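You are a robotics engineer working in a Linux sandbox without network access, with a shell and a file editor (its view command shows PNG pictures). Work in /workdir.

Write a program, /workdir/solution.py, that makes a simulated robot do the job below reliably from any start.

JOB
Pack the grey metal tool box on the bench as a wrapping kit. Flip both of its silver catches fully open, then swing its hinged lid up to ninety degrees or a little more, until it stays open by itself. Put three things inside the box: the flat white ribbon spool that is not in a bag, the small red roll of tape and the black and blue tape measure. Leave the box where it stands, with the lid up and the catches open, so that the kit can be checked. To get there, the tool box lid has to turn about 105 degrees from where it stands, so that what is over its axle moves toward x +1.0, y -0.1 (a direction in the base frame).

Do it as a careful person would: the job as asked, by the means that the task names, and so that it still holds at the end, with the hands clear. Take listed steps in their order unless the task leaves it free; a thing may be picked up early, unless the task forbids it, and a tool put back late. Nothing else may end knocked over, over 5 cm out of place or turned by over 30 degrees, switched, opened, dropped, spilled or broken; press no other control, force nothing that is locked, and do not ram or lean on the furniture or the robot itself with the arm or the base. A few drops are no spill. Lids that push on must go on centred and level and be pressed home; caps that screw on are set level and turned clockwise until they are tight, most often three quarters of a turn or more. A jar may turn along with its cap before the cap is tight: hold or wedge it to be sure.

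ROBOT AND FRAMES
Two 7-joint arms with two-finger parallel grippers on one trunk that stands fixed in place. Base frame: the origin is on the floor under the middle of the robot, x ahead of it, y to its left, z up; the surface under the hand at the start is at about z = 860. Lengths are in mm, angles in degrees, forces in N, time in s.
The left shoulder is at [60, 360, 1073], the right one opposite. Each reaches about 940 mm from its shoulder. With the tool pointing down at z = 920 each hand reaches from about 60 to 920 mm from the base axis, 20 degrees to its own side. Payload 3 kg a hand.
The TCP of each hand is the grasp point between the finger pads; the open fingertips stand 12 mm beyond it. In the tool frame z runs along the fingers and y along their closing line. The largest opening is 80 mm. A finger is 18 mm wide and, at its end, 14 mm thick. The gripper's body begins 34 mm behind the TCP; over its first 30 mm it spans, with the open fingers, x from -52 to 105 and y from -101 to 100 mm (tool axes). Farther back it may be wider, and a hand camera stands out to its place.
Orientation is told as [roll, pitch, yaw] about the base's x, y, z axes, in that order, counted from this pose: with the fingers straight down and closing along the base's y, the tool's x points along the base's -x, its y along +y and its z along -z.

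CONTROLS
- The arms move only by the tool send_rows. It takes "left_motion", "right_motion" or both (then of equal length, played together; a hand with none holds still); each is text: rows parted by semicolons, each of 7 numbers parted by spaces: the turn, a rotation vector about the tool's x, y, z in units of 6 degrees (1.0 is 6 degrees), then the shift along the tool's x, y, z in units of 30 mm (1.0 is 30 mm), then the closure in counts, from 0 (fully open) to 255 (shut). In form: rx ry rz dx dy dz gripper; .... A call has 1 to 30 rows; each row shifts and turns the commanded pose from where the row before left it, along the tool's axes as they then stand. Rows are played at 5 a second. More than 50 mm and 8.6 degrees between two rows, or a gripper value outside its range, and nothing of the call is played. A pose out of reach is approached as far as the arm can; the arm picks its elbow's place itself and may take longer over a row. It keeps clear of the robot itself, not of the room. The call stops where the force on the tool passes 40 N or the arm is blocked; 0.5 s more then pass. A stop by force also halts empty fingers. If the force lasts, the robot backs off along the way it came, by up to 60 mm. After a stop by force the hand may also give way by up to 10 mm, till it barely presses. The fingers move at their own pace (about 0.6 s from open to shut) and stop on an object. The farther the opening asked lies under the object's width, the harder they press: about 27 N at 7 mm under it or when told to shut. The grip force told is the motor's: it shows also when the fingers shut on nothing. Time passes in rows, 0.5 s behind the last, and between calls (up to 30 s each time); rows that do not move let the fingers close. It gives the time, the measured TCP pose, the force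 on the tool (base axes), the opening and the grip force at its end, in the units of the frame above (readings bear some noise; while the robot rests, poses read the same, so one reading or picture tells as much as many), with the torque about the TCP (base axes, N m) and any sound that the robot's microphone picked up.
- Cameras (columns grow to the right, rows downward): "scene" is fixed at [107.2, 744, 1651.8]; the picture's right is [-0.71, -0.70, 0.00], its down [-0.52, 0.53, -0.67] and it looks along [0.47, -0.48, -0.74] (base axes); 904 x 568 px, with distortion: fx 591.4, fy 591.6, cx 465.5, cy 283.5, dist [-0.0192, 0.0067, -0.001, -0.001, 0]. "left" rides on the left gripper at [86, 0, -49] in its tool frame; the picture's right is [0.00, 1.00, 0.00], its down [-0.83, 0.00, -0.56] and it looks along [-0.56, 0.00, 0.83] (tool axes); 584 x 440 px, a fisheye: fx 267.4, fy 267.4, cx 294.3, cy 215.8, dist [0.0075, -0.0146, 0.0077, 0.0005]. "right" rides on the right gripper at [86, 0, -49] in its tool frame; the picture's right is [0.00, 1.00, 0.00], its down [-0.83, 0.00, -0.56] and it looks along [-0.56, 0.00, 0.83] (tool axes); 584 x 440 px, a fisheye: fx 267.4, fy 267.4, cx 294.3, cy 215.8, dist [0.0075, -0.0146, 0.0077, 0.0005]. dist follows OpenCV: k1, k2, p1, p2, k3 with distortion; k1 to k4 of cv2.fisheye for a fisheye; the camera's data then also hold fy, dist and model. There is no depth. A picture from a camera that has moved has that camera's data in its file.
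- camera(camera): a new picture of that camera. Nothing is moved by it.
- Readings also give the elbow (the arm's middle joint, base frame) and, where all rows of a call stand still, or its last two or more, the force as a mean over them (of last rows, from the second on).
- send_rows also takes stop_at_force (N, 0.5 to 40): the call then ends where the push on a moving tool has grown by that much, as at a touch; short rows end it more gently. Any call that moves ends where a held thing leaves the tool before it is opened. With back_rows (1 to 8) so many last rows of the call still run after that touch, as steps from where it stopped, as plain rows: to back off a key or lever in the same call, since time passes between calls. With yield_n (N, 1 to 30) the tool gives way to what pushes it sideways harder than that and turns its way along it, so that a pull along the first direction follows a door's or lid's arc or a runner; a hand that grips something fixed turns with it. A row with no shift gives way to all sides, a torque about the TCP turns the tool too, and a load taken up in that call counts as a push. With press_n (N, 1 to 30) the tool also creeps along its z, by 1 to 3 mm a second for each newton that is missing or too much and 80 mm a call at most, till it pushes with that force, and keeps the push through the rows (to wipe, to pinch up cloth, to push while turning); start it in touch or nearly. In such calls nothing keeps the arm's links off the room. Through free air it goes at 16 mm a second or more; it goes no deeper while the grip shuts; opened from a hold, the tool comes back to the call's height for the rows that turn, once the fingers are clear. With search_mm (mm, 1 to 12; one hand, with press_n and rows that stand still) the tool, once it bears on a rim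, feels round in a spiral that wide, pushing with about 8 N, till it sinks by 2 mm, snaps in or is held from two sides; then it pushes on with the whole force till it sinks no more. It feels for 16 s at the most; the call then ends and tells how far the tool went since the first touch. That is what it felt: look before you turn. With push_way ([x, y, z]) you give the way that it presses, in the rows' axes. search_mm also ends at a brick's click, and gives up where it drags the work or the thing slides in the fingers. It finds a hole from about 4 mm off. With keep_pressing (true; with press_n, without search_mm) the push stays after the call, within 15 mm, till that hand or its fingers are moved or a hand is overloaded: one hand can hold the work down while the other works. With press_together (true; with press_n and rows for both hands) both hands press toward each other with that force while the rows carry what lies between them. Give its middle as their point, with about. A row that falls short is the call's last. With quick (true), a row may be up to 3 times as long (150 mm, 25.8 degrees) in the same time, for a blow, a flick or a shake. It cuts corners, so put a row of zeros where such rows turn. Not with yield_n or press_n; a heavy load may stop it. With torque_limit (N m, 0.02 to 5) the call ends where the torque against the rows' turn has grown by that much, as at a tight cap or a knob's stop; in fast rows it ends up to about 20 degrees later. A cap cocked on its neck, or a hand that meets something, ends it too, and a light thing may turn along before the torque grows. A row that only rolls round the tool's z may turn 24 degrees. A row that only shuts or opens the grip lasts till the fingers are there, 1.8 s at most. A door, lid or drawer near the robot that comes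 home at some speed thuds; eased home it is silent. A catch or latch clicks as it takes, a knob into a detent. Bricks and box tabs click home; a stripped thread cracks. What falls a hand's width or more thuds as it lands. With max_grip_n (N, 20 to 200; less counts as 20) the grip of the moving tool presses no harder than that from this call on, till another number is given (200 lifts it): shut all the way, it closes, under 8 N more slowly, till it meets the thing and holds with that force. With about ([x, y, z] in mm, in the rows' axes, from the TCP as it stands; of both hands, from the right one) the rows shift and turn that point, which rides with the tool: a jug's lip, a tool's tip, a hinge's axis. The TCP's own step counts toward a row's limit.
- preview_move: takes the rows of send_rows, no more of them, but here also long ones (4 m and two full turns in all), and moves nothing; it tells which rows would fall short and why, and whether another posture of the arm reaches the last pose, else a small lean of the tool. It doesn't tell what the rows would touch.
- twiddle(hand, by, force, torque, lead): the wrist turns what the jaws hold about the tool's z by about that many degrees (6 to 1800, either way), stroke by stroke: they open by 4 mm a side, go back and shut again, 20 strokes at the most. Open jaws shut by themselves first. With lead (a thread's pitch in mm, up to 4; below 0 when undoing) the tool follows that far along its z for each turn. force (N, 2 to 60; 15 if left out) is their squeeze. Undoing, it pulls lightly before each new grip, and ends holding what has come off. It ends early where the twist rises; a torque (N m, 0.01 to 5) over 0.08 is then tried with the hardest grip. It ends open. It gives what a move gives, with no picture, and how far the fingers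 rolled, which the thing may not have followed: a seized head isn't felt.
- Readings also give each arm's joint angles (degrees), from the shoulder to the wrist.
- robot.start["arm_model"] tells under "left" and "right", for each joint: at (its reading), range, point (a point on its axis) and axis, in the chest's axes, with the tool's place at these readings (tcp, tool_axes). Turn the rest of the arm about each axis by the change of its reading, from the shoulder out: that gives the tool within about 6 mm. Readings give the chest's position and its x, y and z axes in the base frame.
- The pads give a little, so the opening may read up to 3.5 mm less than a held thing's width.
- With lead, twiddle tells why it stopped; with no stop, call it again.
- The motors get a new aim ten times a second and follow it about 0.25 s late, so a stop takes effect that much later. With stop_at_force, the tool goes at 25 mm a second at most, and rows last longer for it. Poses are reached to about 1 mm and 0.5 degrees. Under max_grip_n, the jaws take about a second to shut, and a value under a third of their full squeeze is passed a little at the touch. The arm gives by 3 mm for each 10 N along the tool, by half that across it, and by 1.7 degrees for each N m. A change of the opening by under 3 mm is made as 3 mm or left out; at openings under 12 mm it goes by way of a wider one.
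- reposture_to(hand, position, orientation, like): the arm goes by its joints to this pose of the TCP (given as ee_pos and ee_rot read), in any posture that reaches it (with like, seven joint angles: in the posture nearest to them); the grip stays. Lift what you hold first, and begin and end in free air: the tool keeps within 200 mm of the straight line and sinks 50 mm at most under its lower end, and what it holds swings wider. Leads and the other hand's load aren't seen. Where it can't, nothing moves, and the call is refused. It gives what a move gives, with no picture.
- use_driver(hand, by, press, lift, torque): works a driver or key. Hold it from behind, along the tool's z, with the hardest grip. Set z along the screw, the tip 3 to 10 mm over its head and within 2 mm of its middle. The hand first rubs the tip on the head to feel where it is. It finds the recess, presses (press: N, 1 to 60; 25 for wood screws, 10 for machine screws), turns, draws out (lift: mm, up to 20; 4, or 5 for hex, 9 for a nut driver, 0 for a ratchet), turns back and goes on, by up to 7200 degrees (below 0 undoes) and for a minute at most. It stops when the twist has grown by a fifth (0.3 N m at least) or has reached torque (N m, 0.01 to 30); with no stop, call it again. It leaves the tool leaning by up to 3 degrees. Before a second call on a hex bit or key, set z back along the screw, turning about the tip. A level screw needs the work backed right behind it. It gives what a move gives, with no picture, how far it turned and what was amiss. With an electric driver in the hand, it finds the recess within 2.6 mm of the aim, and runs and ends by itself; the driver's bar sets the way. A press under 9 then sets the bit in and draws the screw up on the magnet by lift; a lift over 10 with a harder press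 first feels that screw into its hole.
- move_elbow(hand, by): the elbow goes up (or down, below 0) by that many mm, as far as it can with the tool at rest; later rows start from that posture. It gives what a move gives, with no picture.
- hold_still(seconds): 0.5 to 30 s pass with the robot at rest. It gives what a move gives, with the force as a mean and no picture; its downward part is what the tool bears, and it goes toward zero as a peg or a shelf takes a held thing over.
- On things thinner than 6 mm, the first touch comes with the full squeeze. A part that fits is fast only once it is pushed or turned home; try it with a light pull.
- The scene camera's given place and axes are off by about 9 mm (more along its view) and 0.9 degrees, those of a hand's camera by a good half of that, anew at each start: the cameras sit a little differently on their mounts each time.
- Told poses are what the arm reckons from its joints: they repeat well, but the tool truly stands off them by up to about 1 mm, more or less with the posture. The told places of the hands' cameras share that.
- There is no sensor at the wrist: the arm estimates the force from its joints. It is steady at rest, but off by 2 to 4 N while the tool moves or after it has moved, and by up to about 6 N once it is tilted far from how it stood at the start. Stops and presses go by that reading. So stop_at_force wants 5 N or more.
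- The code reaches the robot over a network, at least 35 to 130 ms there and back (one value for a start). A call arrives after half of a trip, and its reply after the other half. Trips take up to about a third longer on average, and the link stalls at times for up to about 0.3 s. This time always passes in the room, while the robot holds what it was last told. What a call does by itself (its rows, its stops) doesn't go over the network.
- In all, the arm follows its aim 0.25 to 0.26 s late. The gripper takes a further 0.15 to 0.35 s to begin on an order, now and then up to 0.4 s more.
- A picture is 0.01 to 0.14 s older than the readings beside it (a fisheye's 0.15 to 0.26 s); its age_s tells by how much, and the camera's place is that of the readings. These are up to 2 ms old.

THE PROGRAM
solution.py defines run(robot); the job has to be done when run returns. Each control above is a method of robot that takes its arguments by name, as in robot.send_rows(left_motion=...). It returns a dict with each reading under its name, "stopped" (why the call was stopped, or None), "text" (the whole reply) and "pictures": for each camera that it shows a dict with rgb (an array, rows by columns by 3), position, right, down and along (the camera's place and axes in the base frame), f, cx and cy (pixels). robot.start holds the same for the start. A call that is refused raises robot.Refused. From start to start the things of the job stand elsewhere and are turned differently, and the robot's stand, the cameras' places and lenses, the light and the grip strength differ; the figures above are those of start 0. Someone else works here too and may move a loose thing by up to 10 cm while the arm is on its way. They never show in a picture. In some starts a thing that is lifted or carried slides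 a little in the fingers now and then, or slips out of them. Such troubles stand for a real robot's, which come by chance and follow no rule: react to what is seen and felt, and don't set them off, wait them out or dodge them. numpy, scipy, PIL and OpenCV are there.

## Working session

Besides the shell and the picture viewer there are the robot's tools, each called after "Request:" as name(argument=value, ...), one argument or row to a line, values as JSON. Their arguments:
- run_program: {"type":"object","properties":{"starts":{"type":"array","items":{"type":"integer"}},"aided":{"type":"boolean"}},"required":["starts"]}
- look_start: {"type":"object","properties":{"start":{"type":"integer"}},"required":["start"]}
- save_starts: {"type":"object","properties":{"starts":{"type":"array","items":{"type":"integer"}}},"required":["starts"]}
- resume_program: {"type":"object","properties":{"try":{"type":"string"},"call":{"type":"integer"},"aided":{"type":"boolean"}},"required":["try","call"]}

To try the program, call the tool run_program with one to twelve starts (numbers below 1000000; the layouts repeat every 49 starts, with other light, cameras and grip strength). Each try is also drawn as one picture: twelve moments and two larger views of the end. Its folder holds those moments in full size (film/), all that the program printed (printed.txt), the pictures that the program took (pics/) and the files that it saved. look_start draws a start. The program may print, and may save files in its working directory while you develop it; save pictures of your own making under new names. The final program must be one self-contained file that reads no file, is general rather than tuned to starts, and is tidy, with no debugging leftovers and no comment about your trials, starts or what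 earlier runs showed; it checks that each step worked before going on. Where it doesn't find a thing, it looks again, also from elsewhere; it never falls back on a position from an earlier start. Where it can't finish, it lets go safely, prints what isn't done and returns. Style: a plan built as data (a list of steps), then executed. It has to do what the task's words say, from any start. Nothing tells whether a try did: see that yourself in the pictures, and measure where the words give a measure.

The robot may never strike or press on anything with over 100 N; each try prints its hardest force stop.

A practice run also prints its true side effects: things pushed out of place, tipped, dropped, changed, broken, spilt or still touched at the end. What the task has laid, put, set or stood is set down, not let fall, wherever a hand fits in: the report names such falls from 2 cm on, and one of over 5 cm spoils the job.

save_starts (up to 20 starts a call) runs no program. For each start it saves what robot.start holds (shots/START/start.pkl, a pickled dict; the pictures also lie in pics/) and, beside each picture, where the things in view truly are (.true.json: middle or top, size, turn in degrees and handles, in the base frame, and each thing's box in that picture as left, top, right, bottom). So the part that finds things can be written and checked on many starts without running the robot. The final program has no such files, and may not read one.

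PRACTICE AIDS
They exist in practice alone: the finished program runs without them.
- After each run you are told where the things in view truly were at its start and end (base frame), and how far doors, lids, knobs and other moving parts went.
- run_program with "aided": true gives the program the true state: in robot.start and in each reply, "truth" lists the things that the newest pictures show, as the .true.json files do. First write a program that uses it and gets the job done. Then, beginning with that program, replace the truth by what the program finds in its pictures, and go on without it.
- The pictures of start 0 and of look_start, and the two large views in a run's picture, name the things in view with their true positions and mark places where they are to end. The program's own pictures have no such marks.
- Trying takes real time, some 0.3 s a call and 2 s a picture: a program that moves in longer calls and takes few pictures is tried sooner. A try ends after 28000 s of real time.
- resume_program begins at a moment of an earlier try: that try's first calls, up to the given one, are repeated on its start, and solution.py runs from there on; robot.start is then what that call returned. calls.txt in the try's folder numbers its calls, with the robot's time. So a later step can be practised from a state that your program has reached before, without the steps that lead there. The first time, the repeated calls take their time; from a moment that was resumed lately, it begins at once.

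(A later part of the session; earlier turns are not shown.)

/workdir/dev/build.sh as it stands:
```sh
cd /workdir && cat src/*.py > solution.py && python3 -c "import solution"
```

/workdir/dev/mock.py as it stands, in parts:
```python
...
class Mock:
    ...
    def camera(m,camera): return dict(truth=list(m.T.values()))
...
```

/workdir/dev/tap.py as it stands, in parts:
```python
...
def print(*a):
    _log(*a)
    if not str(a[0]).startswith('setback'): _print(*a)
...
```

View /workdir/dev/m0.png

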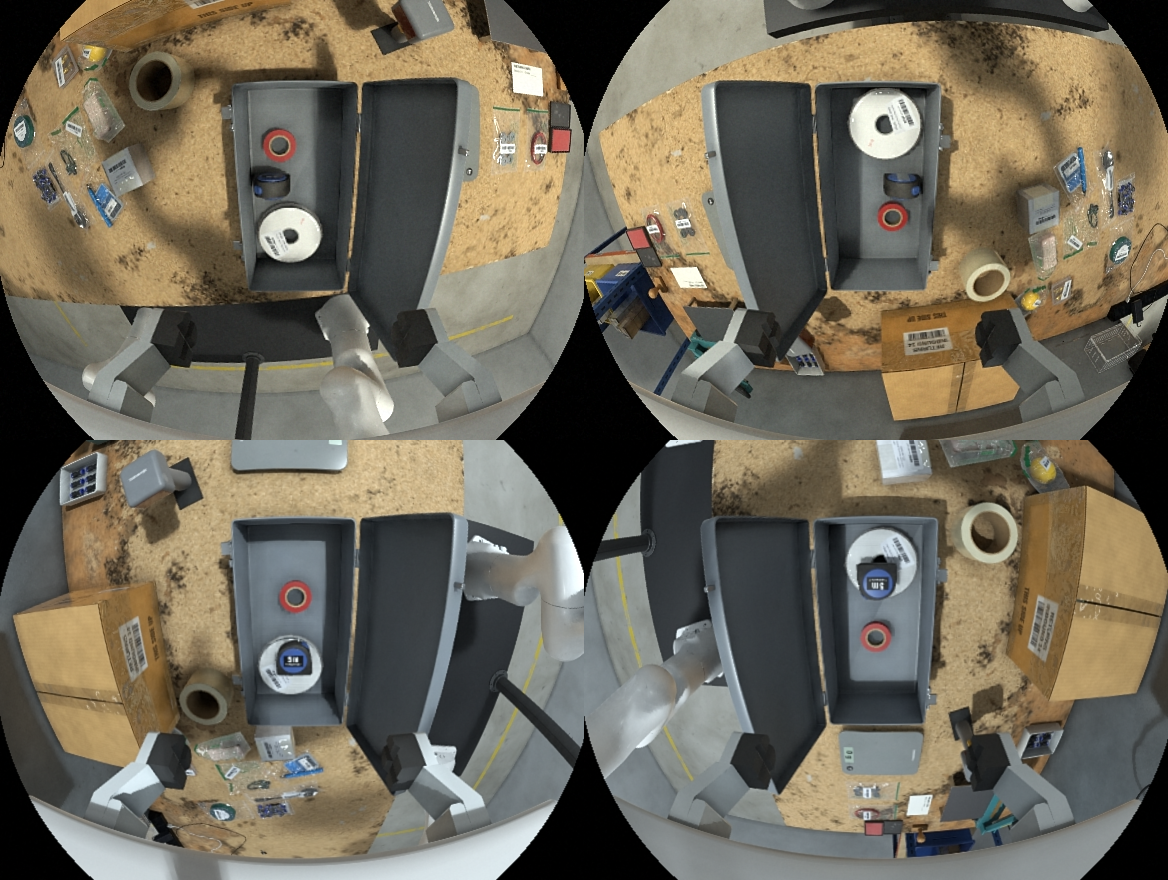

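Request:
run_program(
  starts=[6028,6032,6036,6040,6044,6048,6052,6056,6060,6064,6068,6072],
)

```text
start 6028: the program ran to its end; ended at 434 s after 186 calls; force stops 0; side effects: none; picture: runs/026_start6028/film.png
truly, at the start (base frame, mm): left tool box catch middle [508.0, -406.0, 980.0], turned to 0.0 degrees (shut 0.0, open 80.0); right tool box catch middle [624.0, -196.0, 980.0], turned to 0.0 degrees (shut 0.0, open 80.0); tool box lid middle [478.0, -245.0, 1000.0], turned to -0.0 degrees (shut 0.0, open 105.0); ribbon spool middle [827.0, 397.0, 872.0], turned -90.0 degrees; insulating tape middle [423.0, 122.0, 869.0], turned -88.0 degrees; tool box middle [478.0, -245.0, 920.0], turned 61.0 degrees; tape measure middle [316.0, 82.0, 893.0], turned -51.0 degrees; small white box middle [598.0, 133.0, 890.0], turned -81.0 degrees; packing tape roll middle [754.0, 2.0, 896.0], turned -90.0 degrees; barcode scanner trigger middle [768.0, -429.0, 985.0], turned to -0.0 degrees (shut 0.0, open 12.0); barcode scanner middle [780.0, -460.0, 956.0], turned -160.0 degrees
truly, at the end (base frame, mm): left tool box catch middle [501.0, -417.0, 959.0], turned to 80.0 degrees (shut 0.0, open 80.0); right tool box catch middle [618.0, -207.0, 959.0], turned to 80.0 degrees (shut 0.0, open 80.0); tool box lid middle [353.0, -175.0, 1069.0], turned to 105.0 degrees (shut 0.0, open 105.0); ribbon spool middle [432.0, -342.0, 876.0], turned -36.0 degrees; tool box top [478.0, -245.0, 864.0], turned 61.0 degrees; insulating tape middle [520.0, -181.0, 873.0], turned -173.0 degrees; tool box middle [478.0, -245.0, 920.0], turned 61.0 degrees; tape measure middle [482.0, -247.0, 897.0], turned 143.0 degrees
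truly, parts that move: left tool box catch turns from 0 (shut) to 80 (open) degrees: 0 at the start, 0 to 80 on the way, 80 at the end; right tool box catch turns from 0 (shut) to 80 (open) degrees: 0 at the start, 0 to 80 on the way, 80 at the end; tool box lid turns from 0 (shut) to 105 (open) degrees: -0 at the start, -0 to 105 on the way, 105 at the end; barcode scanner trigger turns from 0 (shut) to 12 (open) degrees: -0 at the start, -0 to -0 on the way, -0 at the end; parcel scale tare button slides from 0 (shut) to 2 (open) mm: -0 at the start, -0 to -0 on the way, -0 at the end; right carton flap turns from 0 (shut) to 190 (open) degrees: -0 at the start, -0 to -0 on the way, -0 at the end; left carton flap turns from 0 (shut) to 190 (open) degrees: -0 at the start, -0 to -0 on the way, -0 at the end; clamshell lid turns from 0 (shut) to 170 (open) degrees: -0 at the start, -0 to -0 on the way, -0 at the end
setback (pack the ribbon spool): the hand met something beside the ribbon spool
the kit is packed

start 6032: the program ran to its end; ended at 431 s after 181 calls; force stops 0; side effects: none; picture: runs/026_start6032/film.png
truly, at the start (base frame, mm): left tool box catch middle [468.0, -413.0, 980.0], turned to 0.0 degrees (shut 0.0, open 80.0); right tool box catch middle [698.0, -344.0, 980.0], turned to 0.0 degrees (shut 0.0, open 80.0); tool box lid middle [559.0, -277.0, 1000.0], turned to -0.0 degrees (shut 0.0, open 105.0); ribbon spool middle [827.0, 347.0, 872.0], turned -90.0 degrees; insulating tape middle [397.0, 288.0, 869.0], turned 97.0 degrees; tool box middle [559.0, -277.0, 920.0], turned 17.0 degrees; tape measure middle [228.0, 186.0, 893.0], turned 22.0 degrees; small white box middle [598.0, 84.0, 890.0], turned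 -81.0 degrees; packing tape roll middle [754.0, -48.0, 896.0], turned -90.0 degrees; barcode scanner trigger middle [769.0, -478.0, 985.0], turned to -0.0 degrees (shut 0.0, open 12.0); bagged tool handle middle [548.0, 222.0, 871.0], turned -54.0 degrees
truly, at the end (base frame, mm): left tool box catch middle [455.0, -417.0, 959.0], turned to 80.0 degrees (shut 0.0, open 80.0); right tool box catch middle [685.0, -348.0, 959.0], turned to 80.0 degrees (shut 0.0, open 80.0); tool box lid middle [517.0, -140.0, 1069.0], turned to 105.0 degrees (shut 0.0, open 105.0); ribbon spool middle [457.0, -316.0, 876.0], turned 140.0 degrees; insulating tape middle [640.0, -284.0, 873.0], turned 29.0 degrees; tool box middle [558.0, -277.0, 920.0], turned 17.0 degrees; tape measure middle [572.0, -321.0, 897.0], turned 107.0 degrees
truly, parts that move: left tool box catch turns from 0 (shut) to 80 (open) degrees: 0 at the start, 0 to 80 on the way, 80 at the end; right tool box catch turns from 0 (shut) to 80 (open) degrees: 0 at the start, 0 to 80 on the way, 80 at the end; tool box lid turns from 0 (shut) to 105 (open) degrees: -0 at the start, -0 to 105 on the way, 105 at the end; barcode scanner trigger turns from 0 (shut) to 12 (open) degrees: -0 at the start, -0 to -0 on the way, -0 at the end; parcel scale tare button slides from 0 (shut) to 2 (open) mm: -0 at the start, -0 to -0 on the way, -0 at the end; right carton flap turns from 0 (shut) to 190 (open) degrees: -0 at the start, -0 to -0 on the way, -0 at the end; terminal void key slides from 0 (shut) to 2 (open) mm: -0 at the start, -0 to -0 on the way, -0 at the end; terminal scrap key slides from 0 (shut) to 2 (open) mm: -0 at the start, -0 to -0 on the way, -0 at the end
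setback (pack the ribbon spool): the hand met something beside the ribbon spool
the kit is packed

start 6036: the program ran to its end; ended at 434 s after 188 calls; force stops 0; side effects: none; picture: runs/026_start6036/film.png
truly, at the start (base frame, mm): left tool box catch middle [413.0, -440.0, 980.0], turned to 0.0 degrees (shut 0.0, open 80.0); right tool box catch middle [640.0, -364.0, 980.0], turned to 0.0 degrees (shut 0.0, open 80.0); tool box lid middle [499.0, -301.0, 1000.0], turned to -0.0 degrees (shut 0.0, open 105.0); ribbon spool middle [827.0, 397.0, 872.0], turned -90.0 degrees; insulating tape middle [302.0, 349.0, 869.0], turned 41.0 degrees; tool box middle [499.0, -301.0, 920.0], turned 18.0 degrees; tape measure middle [397.0, 8.0, 893.0], turned -22.0 degrees; parcel scale tare button middle [484.0, -615.0, 879.0], slid to -0.0 (shut 0.0, open 2.0); parcel scale middle [570.0, -560.0, 869.0], turned -90.0 degrees; barcode scanner trigger middle [769.0, -428.0, 985.0], turned to -0.0 degrees (shut 0.0, open 12.0); barcode scanner middle [780.0, -460.0, 956.0], turned -160.0 degrees; small white box middle [598.0, 134.0, 890.0], turned -81.0 degrees
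truly, at the end (base frame, mm): left tool box catch middle [400.0, -444.0, 959.0], turned to 80.0 degrees (shut 0.0, open 80.0); right tool box catch middle [627.0, -368.0, 959.0], turned to 80.0 degrees (shut 0.0, open 80.0); tool box lid middle [453.0, -165.0, 1069.0], turned to 105.0 degrees (shut 0.0, open 105.0); ribbon spool middle [399.0, -341.0, 876.0], turned 19.0 degrees; insulating tape middle [574.0, -286.0, 873.0], turned -28.0 degrees; tool box middle [499.0, -301.0, 920.0], turned 18.0 degrees; tape measure middle [515.0, -346.0, 897.0], turned -72.0 degrees
truly, parts that move: left tool box catch turns from 0 (shut) to 80 (open) degrees: 0 at the start, 0 to 80 on the way, 80 at the end; right tool box catch turns from 0 (shut) to 80 (open) degrees: 0 at the start, 0 to 80 on the way, 80 at the end; tool box lid turns from 0 (shut) to 105 (open) degrees: -0 at the start, -0 to 105 on the way, 105 at the end; parcel scale tare button slides from 0 (shut) to 2 (open) mm: -0 at the start, -0 to -0 on the way, -0 at the end; barcode scanner trigger turns from 0 (shut) to 12 (open) degrees: -0 at the start, -0 to -0 on the way, -0 at the end; right carton flap turns from 0 (shut) to 190 (open) degrees: -0 at the start, -0 to -0 on the way, -0 at the end; clamshell lid turns from 0 (shut) to 170 (open) degrees: -0 at the start, -0 to -0 on the way, -0 at the end; terminal void key slides from 0 (shut) to 2 (open) mm: -0 at the start, -0 to -0 on the way, -0 at the end
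setback (pack the roll of tape): the right arm was stopped on its way (stopped (right hand): the held thing left the tool; the commanded pose is now the measured one)
the kit is packed

start 6040: the program ran to its end; ended at 329 s after 144 calls; force stops 0; side effects: none; picture: runs/026_start6040/film.png
truly, at the start (base frame, mm): left tool box catch middle [456.0, -148.0, 980.0], turned to 0.0 degrees (shut 0.0, open 80.0); right tool box catch middle [561.0, -364.0, 980.0], turned to 0.0 degrees (shut 0.0, open 80.0); tool box lid middle [605.0, -216.0, 1000.0], turned to -0.0 degrees (shut 0.0, open 105.0); ribbon spool middle [927.0, 347.0, 872.0], turned -90.0 degrees; insulating tape middle [343.0, 428.0, 869.0], turned 89.0 degrees; tool box middle [605.0, -216.0, 920.0], turned -64.0 degrees; tape measure middle [346.0, 310.0, 893.0], turned -107.0 degrees; small white box middle [698.0, 84.0, 890.0], turned -81.0 degrees; bagged tool handle middle [648.0, 222.0, 871.0], turned -54.0 degrees
truly, at the end (base frame, mm): left tool box catch middle [451.0, -138.0, 959.0], turned to 80.0 degrees (shut 0.0, open 80.0); right tool box catch middle [556.0, -353.0, 959.0], turned to 80.0 degrees (shut 0.0, open 80.0); tool box lid middle [734.0, -154.0, 1069.0], turned to 105.0 degrees (shut 0.0, open 105.0); ribbon spool middle [566.0, -115.0, 876.0], turned -60.0 degrees; tool box top [605.0, -217.0, 864.0], turned -64.0 degrees; insulating tape middle [633.0, -289.0, 873.0], turned 56.0 degrees; tool box middle [605.0, -217.0, 920.0], turned -64.0 degrees; tape measure middle [565.0, -237.0, 897.0], turned -154.0 degrees
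truly, parts that move: left tool box catch turns from 0 (shut) to 80 (open) degrees: 0 at the start, 0 to 80 on the way, 80 at the end; right tool box catch turns from 0 (shut) to 80 (open) degrees: 0 at the start, 0 to 80 on the way, 80 at the end; tool box lid turns from 0 (shut) to 105 (open) degrees: -0 at the start, -0 to 105 on the way, 105 at the end; parcel scale tare button slides from 0 (shut) to 2 (open) mm: -0 at the start, -0 to -0 on the way, -0 at the end; right carton flap turns from 0 (shut) to 190 (open) degrees: -0 at the start, -0 to -0 on the way, -0 at the end; left carton flap turns from 0 (shut) to 190 (open) degrees: -0 at the start, -0 to -0 on the way, -0 at the end; barcode scanner trigger turns from 0 (shut) to 12 (open) degrees: -0 at the start, -0 to -0 on the way, -0 at the end; terminal repair key slides from 0 (shut) to 2 (open) mm: -0 at the start, -0 to -0 on the way, -0 at the end
the kit is packed

start 6044: the program ran to its end; ended at 315 s after 142 calls; force stops 0; side effects: none; picture: runs/026_start6044/film.png
truly, at the start (base frame, mm): left tool box catch middle [417.0, -198.0, 980.0], turned to 0.0 degrees (shut 0.0, open 80.0); right tool box catch middle [517.0, -416.0, 980.0], turned to 0.0 degrees (shut 0.0, open 80.0); tool box lid middle [564.0, -269.0, 1000.0], turned to -0.0 degrees (shut 0.0, open 105.0); ribbon spool middle [927.0, 347.0, 872.0], turned -90.0 degrees; insulating tape middle [463.0, 263.0, 869.0], turned 128.0 degrees; tool box middle [564.0, -269.0, 920.0], turned -65.0 degrees; tape measure middle [423.0, 161.0, 893.0], turned 135.0 degrees; small white box middle [698.0, 84.0, 890.0], turned -81.0 degrees; bagged tool handle middle [648.0, 222.0, 871.0], turned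 -54.0 degrees; barcode scanner trigger middle [869.0, -478.0, 985.0], turned to -0.0 degrees (shut 0.0, open 12.0)
truly, at the end (base frame, mm): left tool box catch middle [411.0, -187.0, 959.0], turned to 80.0 degrees (shut 0.0, open 80.0); right tool box catch middle [512.0, -405.0, 959.0], turned to 80.0 degrees (shut 0.0, open 80.0); tool box lid middle [694.0, -209.0, 1069.0], turned to 105.0 degrees (shut 0.0, open 105.0); ribbon spool middle [527.0, -167.0, 876.0], turned -61.0 degrees; tool box top [564.0, -269.0, 864.0], turned -65.0 degrees; insulating tape middle [569.0, -350.0, 873.0], turned 113.0 degrees; tool box middle [564.0, -269.0, 920.0], turned -65.0 degrees; tape measure middle [524.0, -289.0, 897.0], turned -155.0 degrees
truly, parts that move: left tool box catch turns from 0 (shut) to 80 (open) degrees: 0 at the start, 0 to 80 on the way, 80 at the end; right tool box catch turns from 0 (shut) to 80 (open) degrees: 0 at the start, 0 to 80 on the way, 80 at the end; tool box lid turns from 0 (shut) to 105 (open) degrees: -0 at the start, -0 to 105 on the way, 105 at the end; barcode scanner trigger turns from 0 (shut) to 12 (open) degrees: -0 at the start, -0 to -0 on the way, -0 at the end; right carton flap turns from 0 (shut) to 190 (open) degrees: -0 at the start, -0 to -0 on the way, -0 at the end; left carton flap turns from 0 (shut) to 190 (open) degrees: -0 at the start, -0 to -0 on the way, -0 at the end; parcel scale tare button slides from 0 (shut) to 2 (open) mm: -0 at the start, -0 to -0 on the way, -0 at the end; terminal scrap key slides from 0 (shut) to 2 (open) mm: -0 at the start, -0 to -0 on the way, -0 at the end
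the kit is packed

start 6048: the program ran to its end; ended at 442 s after 185 calls; force stops 0; side effects: none; picture: runs/026_start6048/film.png
truly, at the start (base frame, mm): left tool box catch middle [739.0, -360.0, 980.0], turned to 0.0 degrees (shut 0.0, open 80.0); right tool box catch middle [736.0, -120.0, 980.0], turned to 0.0 degrees (shut 0.0, open 80.0); tool box lid middle [633.0, -235.0, 1000.0], turned to -0.0 degrees (shut 0.0, open 105.0); ribbon spool middle [927.0, 347.0, 872.0], turned -90.0 degrees; insulating tape middle [362.0, 451.0, 869.0], turned 46.0 degrees; tool box middle [633.0, -235.0, 920.0], turned 91.0 degrees; tape measure middle [519.0, 97.0, 893.0], turned -103.0 degrees; small white box middle [698.0, 84.0, 890.0], turned -81.0 degrees
truly, at the end (base frame, mm): left tool box catch middle [739.0, -371.0, 959.0], turned to 80.0 degrees (shut 0.0, open 80.0); right tool box catch middle [735.0, -131.0, 959.0], turned to 80.0 degrees (shut 0.0, open 80.0); tool box lid middle [489.0, -236.0, 1069.0], turned to 105.0 degrees (shut 0.0, open 105.0); ribbon spool middle [625.0, -342.0, 876.0], turned -140.0 degrees; tool box top [633.0, -234.0, 864.0], turned 91.0 degrees; insulating tape middle [638.0, -308.0, 897.0], turned 16.0 degrees; tool box middle [633.0, -234.0, 920.0], turned 91.0 degrees; tape measure middle [628.0, -213.0, 897.0], turned 173.0 degrees
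truly, parts that move: left tool box catch turns from 0 (shut) to 80 (open) degrees: 0 at the start, 0 to 80 on the way, 80 at the end; right tool box catch turns from 0 (shut) to 80 (open) degrees: 0 at the start, 0 to 80 on the way, 80 at the end; tool box lid turns from 0 (shut) to 105 (open) degrees: -0 at the start, -0 to 105 on the way, 105 at the end; barcode scanner trigger turns from 0 (shut) to 12 (open) degrees: -0 at the start, -0 to -0 on the way, -0 at the end; right carton flap turns from 0 (shut) to 190 (open) degrees: -0 at the start, -0 to -0 on the way, -0 at the end; left carton flap turns from 0 (shut) to 190 (open) degrees: -0 at the start, -0 to -0 on the way, -0 at the end; parcel scale tare button slides from 0 (shut) to 2 (open) mm: -0 at the start, -0 to -0 on the way, -0 at the end; clamshell lid turns from 0 (shut) to 170 (open) degrees: -0 at the start, -0 to -0 on the way, -0 at the end
the kit is packed

start 6052: the program ran to its end; ended at 388 s after 176 calls; force stops 0; side effects: none; picture: runs/026_start6052/film.png
truly, at the start (base frame, mm): left tool box catch middle [374.0, -276.0, 980.0], turned to 0.0 degrees (shut 0.0, open 80.0); right tool box catch middle [614.0, -278.0, 980.0], turned to 0.0 degrees (shut 0.0, open 80.0); tool box lid middle [501.0, -173.0, 1000.0], turned to -0.0 degrees (shut 0.0, open 105.0); ribbon spool middle [827.0, 397.0, 872.0], turned -90.0 degrees; insulating tape middle [368.0, 437.0, 869.0], turned 150.0 degrees; tool box middle [501.0, -173.0, 920.0], turned -1.0 degrees; tape measure middle [218.0, 194.0, 893.0], turned -4.0 degrees; small white box middle [598.0, 134.0, 890.0], turned -81.0 degrees; bagged tool handle middle [548.0, 272.0, 871.0], turned -54.0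 degrees; packing tape roll middle [754.0, 2.0, 896.0], turned -90.0 degrees; bagged pink case middle [754.0, 195.0, 876.0], turned -70.0 degrees
truly, at the end (base frame, mm): left tool box catch middle [360.0, -276.0, 959.0], turned to 80.0 degrees (shut 0.0, open 80.0); right tool box catch middle [600.0, -278.0, 959.0], turned to 80.0 degrees (shut 0.0, open 80.0); tool box lid middle [501.0, -30.0, 1069.0], turned to 105.0 degrees (shut 0.0, open 105.0); ribbon spool middle [394.0, -180.0, 876.0], turned 102.0 degrees; tool box top [500.0, -173.0, 864.0], turned -1.0 degrees; insulating tape middle [544.0, -170.0, 873.0], turned 66.0 degrees; tool box middle [500.0, -173.0, 920.0], turned -1.0 degrees; tape measure middle [480.0, -215.0, 897.0], turned 81.0 degrees
truly, parts that move: left tool box catch turns from 0 (shut) to 80 (open) degrees: 0 at the start, 0 to 80 on the way, 80 at the end; right tool box catch turns from 0 (shut) to 80 (open) degrees: 0 at the start, 0 to 80 on the way, 80 at the end; tool box lid turns from 0 (shut) to 105 (open) degrees: -0 at the start, -0 to 105 on the way, 105 at the end; parcel scale tare button slides from 0 (shut) to 2 (open) mm: -0 at the start, -0 to -0 on the way, -0 at the end; barcode scanner trigger turns from 0 (shut) to 12 (open) degrees: -0 at the start, -0 to -0 on the way, -0 at the end; right carton flap turns from 0 (shut) to 190 (open) degrees: -0 at the start, -0 to -0 on the way, -0 at the end; terminal void key slides from 0 (shut) to 2 (open) mm: -0 at the start, -0 to -0 on the way, -0 at the end; left carton flap turns from 0 (shut) to 190 (open) degrees: -0 at the start, -0 to -0 on the way, -0 at the end
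setback (pack the roll of tape): the fingers did not close on the roll of tape
the kit is packed

start 6056: the program ran to its end; ended at 505 s after 213 calls; force stops 0; side effects: none; picture: runs/026_start6056/film.png
truly, at the start (base frame, mm): left tool box catch middle [711.0, -303.0, 980.0], turned to 0.0 degrees (shut 0.0, open 80.0); right tool box catch middle [697.0, -63.0, 980.0], turned to 0.0 degrees (shut 0.0, open 80.0); tool box lid middle [600.0, -183.0, 1000.0], turned to -0.0 degrees (shut 0.0, open 105.0); ribbon spool middle [927.0, 347.0, 872.0], turned -90.0 degrees; insulating tape middle [327.0, 338.0, 869.0], turned -73.0 degrees; tool box middle [600.0, -183.0, 920.0], turned 93.0 degrees; tape measure middle [363.0, -55.0, 893.0], turned 45.0 degrees; small white box middle [698.0, 83.0, 890.0], turned -81.0 degrees; bagged tool handle middle [648.0, 222.0, 871.0], turned -54.0 degrees
truly, at the end (base frame, mm): left tool box catch middle [712.0, -315.0, 959.0], turned to 80.0 degrees (shut 0.0, open 80.0); right tool box catch middle [698.0, -76.0, 959.0], turned to 80.0 degrees (shut 0.0, open 80.0); tool box lid middle [457.0, -191.0, 1069.0], turned to 105.0 degrees (shut 0.0, open 105.0); ribbon spool middle [582.0, -75.0, 876.0], turned 43.0 degrees; tool box top [600.0, -183.0, 864.0], turned 93.0 degrees; insulating tape middle [601.0, -243.0, 873.0], turned -50.0 degrees; tool box middle [600.0, -183.0, 920.0], turned 93.0 degrees; tape measure middle [572.0, -182.0, 897.0], turned 176.0 degrees
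truly, parts that move: left tool box catch turns from 0 (shut) to 80 (open) degrees: 0 at the start, 0 to 80 on the way, 80 at the end; right tool box catch turns from 0 (shut) to 80 (open) degrees: 0 at the start, 0 to 80 on the way, 80 at the end; tool box lid turns from 0 (shut) to 105 (open) degrees: -0 at the start, -0 to 105 on the way, 105 at the end; right carton flap turns from 0 (shut) to 190 (open) degrees: -0 at the start, -0 to -0 on the way, -0 at the end; barcode scanner trigger turns from 0 (shut) to 12 (open) degrees: -0 at the start, -0 to -0 on the way, -0 at the end; left carton flap turns from 0 (shut) to 190 (open) degrees: -0 at the start, -0 to -0 on the way, -0 at the end; terminal scrap key slides from 0 (shut) to 2 (open) mm: -0 at the start, -0 to -0 on the way, -0 at the end; terminal repair key slides from 0 (shut) to 2 (open) mm: -0 at the start, -0 to -0 on the way, -0 at the end
setback (pack the roll of tape): the right hand fell short of its aim (stopped in row 5 (right hand): the held thing left the tool; the commanded pose is now the measured one)
the kit is packed

start 6060: the program ran to its end; ended at 533 s after 222 calls; force stops 0; side effects: none; picture: runs/026_start6060/film.png
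truly, at the start (base frame, mm): left tool box catch middle [706.0, -274.0, 980.0], turned to 0.0 degrees (shut 0.0, open 80.0); right tool box catch middle [699.0, -34.0, 980.0], turned to 0.0 degrees (shut 0.0, open 80.0); tool box lid middle [598.0, -151.0, 1000.0], turned to -0.0 degrees (shut 0.0, open 105.0); ribbon spool middle [877.0, 397.0, 872.0], turned -90.0 degrees; insulating tape middle [292.0, 132.0, 869.0], turned 88.0 degrees; tool box middle [598.0, -151.0, 920.0], turned 92.0 degrees; tape measure middle [414.0, 84.0, 893.0], turned -26.0 degrees; barcode scanner trigger middle [819.0, -428.0, 985.0], turned to -0.0 degrees (shut 0.0, open 12.0); barcode scanner middle [830.0, -460.0, 956.0], turned -160.0 degrees; small white box middle [648.0, 134.0, 890.0], turned -81.0 degrees
truly, at the end (base frame, mm): left tool box catch middle [706.0, -286.0, 959.0], turned to 80.0 degrees (shut 0.0, open 80.0); right tool box catch middle [699.0, -47.0, 959.0], turned to 80.0 degrees (shut 0.0, open 80.0); tool box lid middle [455.0, -155.0, 1069.0], turned to 105.0 degrees (shut 0.0, open 105.0); ribbon spool middle [585.0, -42.0, 876.0], turned 59.0 degrees; tool box top [598.0, -151.0, 864.0], turned 92.0 degrees; insulating tape middle [598.0, -211.0, 873.0], turned -17.0 degrees; tool box middle [598.0, -151.0, 920.0], turned 92.0 degrees; tape measure middle [596.0, -149.0, 897.0], turned 174.0 degrees
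truly, parts that move: left tool box catch turns from 0 (shut) to 80 (open) degrees: 0 at the start, 0 to 80 on the way, 80 at the end; right tool box catch turns from 0 (shut) to 80 (open) degrees: 0 at the start, 0 to 80 on the way, 80 at the end; tool box lid turns from 0 (shut) to 105 (open) degrees: -0 at the start, -0 to 105 on the way, 105 at the end; barcode scanner trigger turns from 0 (shut) to 12 (open) degrees: -0 at the start, -0 to -0 on the way, -0 at the end; parcel scale tare button slides from 0 (shut) to 2 (open) mm: -0 at the start, -0 to -0 on the way, -0 at the end; right carton flap turns from 0 (shut) to 190 (open) degrees: -0 at the start, -0 to -0 on the way, -0 at the end; left carton flap turns from 0 (shut) to 190 (open) degrees: -0 at the start, -0 to -0 on the way, -0 at the end; terminal scrap key slides from 0 (shut) to 2 (open) mm: -0 at the start, -0 to -0 on the way, -0 at the end
setback (pack the roll of tape): the roll of tape is not where it was
the kit is packed

start 6064: the program ran to its end; ended at 334 s after 149 calls; force stops 0; side effects: none; picture: runs/026_start6064/film.png
truly, at the start (base frame, mm): left tool box catch middle [377.0, -197.0, 980.0], turned to 0.0 degrees (shut 0.0, open 80.0); right tool box catch middle [471.0, -418.0, 980.0], turned to 0.0 degrees (shut 0.0, open 80.0); tool box lid middle [522.0, -272.0, 1000.0], turned to -0.0 degrees (shut 0.0, open 105.0); ribbon spool middle [827.0, 297.0, 872.0], turned -90.0 degrees; insulating tape middle [221.0, 268.0, 869.0], turned 101.0 degrees; tool box middle [522.0, -272.0, 920.0], turned -67.0 degrees; tape measure middle [297.0, -55.0, 893.0], turned -35.0 degrees; barcode scanner trigger middle [768.0, -529.0, 985.0],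 turned to -0.0 degrees (shut 0.0, open 12.0); barcode scanner middle [780.0, -560.0, 956.0], turned -160.0 degrees; small white box middle [598.0, 33.0, 890.0], turned -81.0 degrees; bagged tool handle middle [548.0, 172.0, 871.0], turned -54.0 degrees; bagged pink case middle [754.0, 95.0, 876.0], turned -70.0 degrees; parcel scale middle [570.0, -660.0, 869.0], turned -90.0 degrees; packing tape roll middle [754.0, -98.0, 896.0], turned -90.0 degrees; bagged strap middle [699.0, 222.0, 869.0], turned -78.0 degrees
truly, at the end (base frame, mm): left tool box catch middle [372.0, -185.0, 959.0], turned to 80.0 degrees (shut 0.0, open 80.0); right tool box catch middle [465.0, -406.0, 959.0], turned to 80.0 degrees (shut 0.0, open 80.0); tool box lid middle [654.0, -216.0, 1069.0], turned to 105.0 degrees (shut 0.0, open 105.0); ribbon spool middle [474.0, -175.0, 876.0], turned 42.0 degrees; tool box top [522.0, -272.0, 864.0], turned -67.0 degrees; insulating tape middle [525.0, -354.0, 873.0], turned 174.0 degrees; tool box middle [522.0, -272.0, 920.0], turned -67.0 degrees; tape measure middle [481.0, -288.0, 897.0], turned 23.0 degrees
truly, parts that move: left tool box catch turns from 0 (shut) to 80 (open) degrees: 0 at the start, 0 to 80 on the way, 80 at the end; right tool box catch turns from 0 (shut) to 80 (open) degrees: 0 at the start, 0 to 80 on the way, 80 at the end; tool box lid turns from 0 (shut) to 105 (open) degrees: -0 at the start, -0 to 105 on the way, 105 at the end; barcode scanner trigger turns from 0 (shut) to 12 (open) degrees: -0 at the start, -0 to -0 on the way, -0 at the end; right carton flap turns from 0 (shut) to 190 (open) degrees: -0 at the start, -0 to -0 on the way, -0 at the end; left carton flap turns from 0 (shut) to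 190 (open) degrees: -0 at the start, -0 to -0 on the way, -0 at the end; terminal scrap key slides from 0 (shut) to 2 (open) mm: -0 at the start, -0 to -0 on the way, -0 at the end; terminal repair key slides from 0 (shut) to 2 (open) mm: -0 at the start, -0 to -0 on the way, -0 at the end
the kit is packed

start 6068: the program ran to its end; ended at 350 s after 147 calls; force stops 0; side effects: none; picture: runs/026_start6068/film.png
truly, at the start (base frame, mm): left tool box catch middle [677.0, -304.0, 980.0], turned to 0.0 degrees (shut 0.0, open 80.0); right tool box catch middle [662.0, -65.0, 980.0], turned to 0.0 degrees (shut 0.0, open 80.0); tool box lid middle [565.0, -185.0, 1000.0], turned to -0.0 degrees (shut 0.0, open 105.0); ribbon spool middle [827.0, 397.0, 872.0], turned -90.0 degrees; insulating tape middle [388.0, 363.0, 869.0], turned -101.0 degrees; tool box middle [565.0, -185.0, 920.0], turned 94.0 degrees; tape measure middle [434.0, 48.0, 893.0], turned -5.0 degrees; small white box middle [598.0, 134.0, 890.0], turned -81.0 degrees; bagged tool handle middle [548.0, 272.0, 871.0], turned -54.0 degrees; packing tape roll middle [754.0, 2.0, 896.0], turned -90.0 degrees
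truly, at the end (base frame, mm): left tool box catch middle [678.0, -316.0, 959.0], turned to 80.0 degrees (shut 0.0, open 80.0); right tool box catch middle [662.0, -77.0, 959.0], turned to 80.0 degrees (shut 0.0, open 80.0); tool box lid middle [422.0, -194.0, 1069.0], turned to 105.0 degrees (shut 0.0, open 105.0); ribbon spool middle [568.0, -75.0, 876.0], turned 24.0 degrees; tool box top [565.0, -184.0, 864.0], turned 94.0 degrees; insulating tape middle [569.0, -245.0, 873.0], turned 65.0 degrees; tool box middle [565.0, -184.0, 920.0], turned 94.0 degrees; tape measure middle [540.0, -184.0, 897.0], turned -177.0 degrees
truly, parts that move: left tool box catch turns from 0 (shut) to 80 (open) degrees: 0 at the start, 0 to 80 on the way, 80 at the end; right tool box catch turns from 0 (shut) to 80 (open) degrees: 0 at the start, 0 to 80 on the way, 80 at the end; tool box lid turns from 0 (shut) to 105 (open) degrees: -0 at the start, -0 to 105 on the way, 105 at the end; parcel scale tare button slides from 0 (shut) to 2 (open) mm: -0 at the start, -0 to -0 on the way, -0 at the end; barcode scanner trigger turns from 0 (shut) to 12 (open) degrees: -0 at the start, -0 to -0 on the way, -0 at the end; right carton flap turns from 0 (shut) to 190 (open) degrees: -0 at the start, -0 to -0 on the way, -0 at the end; terminal scrap key slides from 0 (shut) to 2 (open) mm: -0 at the start, -0 to -0 on the way, -0 at the end; terminal void key slides from 0 (shut) to 2 (open) mm: -0 at the start, -0 to -0 on the way, -0 at the end
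the kit is packed

start 6072: the program ran to its end; ended at 334 s after 150 calls; force stops 0; side effects: none; picture: runs/026_start6072/film.png
truly, at the start (base frame, mm): left tool box catch middle [734.0, -164.0, 980.0], turned to 0.0 degrees (shut 0.0, open 80.0); right tool box catch middle [497.0, -123.0, 980.0], turned to 0.0 degrees (shut 0.0, open 80.0); tool box lid middle [592.0, -245.0, 1000.0], turned to -0.0 degrees (shut 0.0, open 105.0); ribbon spool middle [827.0, 347.0, 872.0], turned -90.0 degrees; insulating tape middle [380.0, 130.0, 869.0], turned 71.0 degrees; tool box middle [592.0, -245.0, 920.0], turned 170.0 degrees; tape measure middle [296.0, -90.0, 893.0], turned -132.0 degrees; barcode scanner trigger middle [768.0, -479.0, 985.0], turned to -0.0 degrees (shut 0.0, open 12.0); barcode scanner middle [780.0, -510.0, 956.0], turned -160.0 degrees
truly, at the end (base frame, mm): left tool box catch middle [745.0, -166.0, 959.0], turned to 80.0 degrees (shut 0.0, open 80.0); right tool box catch middle [508.0, -125.0, 959.0], turned to 80.0 degrees (shut 0.0, open 80.0); tool box lid middle [566.0, -386.0, 1069.0], turned to 105.0 degrees (shut 0.0, open 105.0); ribbon spool middle [486.0, -211.0, 876.0], turned 93.0 degrees; tool box top [590.0, -245.0, 864.0], turned 170.0 degrees; insulating tape middle [670.0, -227.0, 873.0], turned 152.0 degrees; tool box middle [590.0, -245.0, 920.0], turned 170.0 degrees; tape measure middle [597.0, -198.0, 897.0], turned 80.0 degrees
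truly, parts that move: left tool box catch turns from 0 (shut) to 80 (open) degrees: 0 at the start, 0 to 80 on the way, 80 at the end; right tool box catch turns from 0 (shut) to 80 (open) degrees: 0 at the start, 0 to 80 on the way, 80 at the end; tool box lid turns from 0 (shut) to 105 (open) degrees: -0 at the start, -0 to 105 on the way, 105 at the end; barcode scanner trigger turns from 0 (shut) to 12 (open) degrees: -0 at the start, -0 to -0 on the way, -0 at the end; parcel scale tare button slides from 0 (shut) to 2 (open) mm: -0 at the start, -0 to -0 on the way, -0 at the end; left carton flap turns from 0 (shut) to 190 (open) degrees: -0 at the start, -0 to -0 on the way, -0 at the end; right carton flap turns from 0 (shut) to 190 (open) degrees: -0 at the start, -0 to -0 on the way, -0 at the end; clamshell lid turns from 0 (shut) to 170 (open) degrees: -0 at the start, -0 to -0 on the way, -0 at the end
the kit is packed
```

```bash
cd /workdir && for s in 6028 6032; do awk '$1>=76 && $1<=112{printf "%s:%s:%s ",$1,$2,substr($4,1,4)}' runs/026_start$s/calls.txt; echo; ls runs/026_start$s/pics | grep png | sed -n 16,32p | tr '\n' ' '; echo; done
```

```text
76:167.9:came 77:178.7:send 78:179.8:hold 79:179.9:came 80:181.4:send 81:185.2:send 82:187.0:send 83:189.9:send 84:193.7:repo 85:195.5:send 86:201.3:send 87:203.2:send 88:205.0:send 89:207.8:send 90:209.5:send 91:210.6:hold 92:210.7:came 93:216.3:repo 94:219.1:repo 95:221.8:repo 96:223.8:repo 97:224.9:hold 98:225.0:came 99:235.8:send 100:236.8:hold 101:236.9:came 102:238.9:send 103:242.4:send 104:245.2:send 105:247.9:repo 106:250.0:repo 107:252.2:repo 108:254.3:repo 109:255.3:hold 110:255.4:came 111:259.2:repo 112:260.2:hold 
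071_right.png 075_right.png 089_right.png 092_right.png 098_left.png 102_left.png 117_left.png 124_right.png 128_right.png 138_left.png 141_left.png 149_right.png 153_right.png 169_right.png 172_right.png 175_right.png 188_right.png 
76:179.6:send 77:180.7:hold 78:180.8:came 79:182.5:send 80:186.4:send 81:189.6:send 82:196.3:repo 83:198.1:send 84:199.2:hold 85:199.3:came 86:203.6:repo 87:204.7:hold 88:204.9:came 89:212.7:repo 90:213.8:hold 91:214.0:came 92:224.6:send 93:225.7:hold 94:225.8:came 95:227.6:send 96:231.4:send 97:233.2:send 98:236.3:send 99:239.3:repo 100:241.1:send 101:247.0:send 102:249.2:send 103:251.0:send 104:253.8:send 105:255.6:send 106:256.7:hold 107:256.9:came 108:261.3:repo 109:263.6:repo 110:266.4:repo 111:268.5:repo 112:269.6:hold 
070_right.png 074_right.png 088_right.png 091_right.png 098_left.png 102_left.png 110_left.png 114_left.png 117_left.png 121_left.png 136_left.png 143_right.png 146_right.png 162_right.png 166_right.png 170_right.png 183_right.png 
```

```bash
cd /workdir && python3 - <<'E'
import cv2,numpy as np
r=lambda s,n:cv2.resize(cv2.imread(f'runs/026_start{s}/pics/{n}.png'),None,fx=.7,fy=.7,interpolation=cv2.INTER_AREA)
a=[r(6028,n) for n in ('124_right','128_right','149_right')]; b=[r(6032,n) for n in ('098_left','102_left','117_left')]
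cv2.imwrite('dev/m0.png',np.vstack([np.hstack(a),np.hstack(b)]))
E
cat > /tmp/probe.py <<'E'
def run(robot):
    s=robot.start
    print(s['stopped'],[ (k,s[k]) for k in s if 'ee_pos' in k or 'contact' in k])
    robot.camera(camera='right'); robot.camera(camera='left')
E
cp /tmp/probe.py solution.py
```

```text
(no output)
```

View /workdir/dev/m0.png

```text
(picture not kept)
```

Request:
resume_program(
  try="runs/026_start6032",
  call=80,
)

```text
start 6032: the program ran to its end; ended at 187 s after 2 calls; force stops 0; side effects: clamshell lid is still touched; picture: runs/027_start6032/film.png
truly, at the start (base frame, mm): left tool box catch middle [468.0, -413.0, 980.0], turned to 0.0 degrees (shut 0.0, open 80.0); right tool box catch middle [698.0, -344.0, 980.0], turned to 0.0 degrees (shut 0.0, open 80.0); tool box lid middle [559.0, -277.0, 1000.0], turned to -0.0 degrees (shut 0.0, open 105.0); ribbon spool middle [827.0, 347.0, 872.0], turned -90.0 degrees; insulating tape middle [397.0, 288.0, 869.0], turned 97.0 degrees; tool box middle [559.0, -277.0, 920.0], turned 17.0 degrees; tape measure middle [228.0, 186.0, 893.0], turned 22.0 degrees; small white box middle [598.0, 84.0, 890.0], turned -81.0 degrees; packing tape roll middle [754.0, -48.0, 896.0], turned -90.0 degrees; barcode scanner trigger middle [769.0, -478.0, 985.0], turned to -0.0 degrees (shut 0.0, open 12.0); bagged tool handle middle [548.0, 222.0, 871.0], turned -54.0 degrees
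truly, at the end (base frame, mm): left tool box catch middle [455.0, -417.0, 959.0], turned to 80.0 degrees (shut 0.0, open 80.0); right tool box catch middle [685.0, -348.0, 959.0], turned to 80.0 degrees (shut 0.0, open 80.0); tool box lid middle [517.0, -140.0, 1069.0], turned to 105.0 degrees (shut 0.0, open 105.0); ribbon spool middle [827.0, 347.0, 872.0], turned -90.0 degrees; tool box top [558.0, -277.0, 864.0], turned 17.0 degrees; insulating tape middle [397.0, 288.0, 869.0], turned 97.0 degrees; tool box middle [558.0, -277.0, 920.0], turned 17.0 degrees; tape measure middle [228.0, 186.0, 893.0], turned 22.0 degrees; clamshell lid middle [903.0, 241.0, 881.0], turned to -0.0 degrees (shut 0.0, open 170.0); clamshell pack middle [903.0, 241.0, 866.0], turned -71.0 degrees; brass adapter middle [894.0, 229.0, 870.0], turned -69.0 degrees; brass adapter middle [921.0, 242.0, 870.0], turned -47.0 degrees; bagged strap middle [699.0, 272.0, 869.0], turned -78.0 degrees; bagged pink case middle [754.0, 145.0, 876.0], turned -70.0 degrees; bagged ribbon roll middle [789.0, 484.0, 871.0], turned -75.0 degrees; bagged ball middle [897.0, 120.0, 887.0], turned -62.0 degrees
truly, parts that move: left tool box catch turns from 0 (shut) to 80 (open) degrees: 0 at the start, 0 to 80 on the way, 80 at the end; right tool box catch turns from 0 (shut) to 80 (open) degrees: 0 at the start, 0 to 80 on the way, 80 at the end; tool box lid turns from 0 (shut) to 105 (open) degrees: -0 at the start, -0 to 105 on the way, 105 at the end; barcode scanner trigger turns from 0 (shut) to 12 (open) degrees: -0 at the start, -0 to -0 on the way, -0 at the end; parcel scale tare button slides from 0 (shut) to 2 (open) mm: -0 at the start, -0 to -0 on the way, -0 at the end; right carton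 flap turns from 0 (shut) to 190 (open) degrees: -0 at the start, -0 to -0 on the way, -0 at the end; terminal void key slides from 0 (shut) to 2 (open) mm: -0 at the start, -0 to -0 on the way, -0 at the end; terminal scrap key slides from 0 (shut) to 2 (open) mm: -0 at the start, -0 to -0 on the way, -0 at the end
stopped in row 4 (left hand): the force on the tool changed by as much as was asked; the commanded pose now lies on the row's line, as far along as the tool got [('left_ee_pos', [833.8, 304.3, 884.7]), ('left_contact_force', [-1.3, -0.4, 3.9]), ('right_ee_pos', [279.8, -850.0, 1319.5]), ('right_contact_force', [1.1, 0.7, 0.7])]
```

Request:
resume_program(
  try="runs/026_start6028",
  call=103,
)

```text
start 6028: the program ran to its end; ended at 243 s after 2 calls; force stops 0; side effects: ribbon spool is still touched; picture: runs/028_start6028/film.png
truly, at the start (base frame, mm): left tool box catch middle [508.0, -406.0, 980.0], turned to 0.0 degrees (shut 0.0, open 80.0); right tool box catch middle [624.0, -196.0, 980.0], turned to 0.0 degrees (shut 0.0, open 80.0); tool box lid middle [478.0, -245.0, 1000.0], turned to -0.0 degrees (shut 0.0, open 105.0); ribbon spool middle [827.0, 397.0, 872.0], turned -90.0 degrees; insulating tape middle [423.0, 122.0, 869.0], turned -88.0 degrees; tool box middle [478.0, -245.0, 920.0], turned 61.0 degrees; tape measure middle [316.0, 82.0, 893.0], turned -51.0 degrees; small white box middle [598.0, 133.0, 890.0], turned -81.0 degrees; packing tape roll middle [754.0, 2.0, 896.0], turned -90.0 degrees; barcode scanner trigger middle [768.0, -429.0, 985.0], turned to -0.0 degrees (shut 0.0, open 12.0); barcode scanner middle [780.0, -460.0, 956.0], turned -160.0 degrees
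truly, at the end (base frame, mm): left tool box catch middle [501.0, -417.0, 959.0], turned to 80.0 degrees (shut 0.0, open 80.0); right tool box catch middle [618.0, -207.0, 959.0], turned to 80.0 degrees (shut 0.0, open 80.0); tool box lid middle [353.0, -175.0, 1069.0], turned to 105.0 degrees (shut 0.0, open 105.0); ribbon spool middle [373.0, 336.0, 872.0], turned 142.0 degrees; tool box top [478.0, -245.0, 864.0], turned 61.0 degrees; tool box middle [478.0, -245.0, 920.0], turned 61.0 degrees; tape measure middle [316.0, 82.0, 893.0], turned -51.0 degrees; bagged tool handle middle [548.0, 272.0, 871.0], turned -54.0 degrees; bagged spoon middle [585.0, 400.0, 867.0], turned -70.0 degrees; small white box middle [598.0, 133.0, 890.0], turned -81.0 degrees; bagged strap middle [699.0, 322.0, 869.0], turned -78.0 degrees; bag of air fittings middle [620.0, 500.0, 875.0], turned -75.0 degrees; bagged pink case middle [754.0, 195.0, 876.0], turned -70.0 degrees
truly, parts that move: left tool box catch turns from 0 (shut) to 80 (open) degrees: 0 at the start, 0 to 80 on the way, 80 at the end; right tool box catch turns from 0 (shut) to 80 (open) degrees: 0 at the start, 0 to 80 on the way, 80 at the end; tool box lid turns from 0 (shut) to 105 (open) degrees: -0 at the start, -0 to 105 on the way, 105 at the end; barcode scanner trigger turns from 0 (shut) to 12 (open) degrees: -0 at the start, -0 to -0 on the way, -0 at the end; parcel scale tare button slides from 0 (shut) to 2 (open) mm: -0 at the start, -0 to -0 on the way, -0 at the end; right carton flap turns from 0 (shut) to 190 (open) degrees: -0 at the start, -0 to -0 on the way, -0 at the end; left carton flap turns from 0 (shut) to 190 (open) degrees: -0 at the start, -0 to -0 on the way, -0 at the end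; clamshell lid turns from 0 (shut) to 170 (open) degrees: -0 at the start, -0 to -0 on the way, -0 at the end
stopped in row 4 (right hand): the force on the tool changed by as much as was asked; the commanded pose now lies on the row's line, as far along as the tool got [('left_ee_pos', [280.5, 849.8, 1320.0]), ('left_contact_force', [-2.0, 0.7, 0.3]), ('right_ee_pos', [360.0, 278.1, 897.2]), ('right_contact_force', [0.3, -0.9, 2.4])]
```

```bash
cd /workdir && sh dev/build.sh && md5sum solution.py
```

```text
c0487d9a514ba3ab528e57d3a45346cf  solution.py
```

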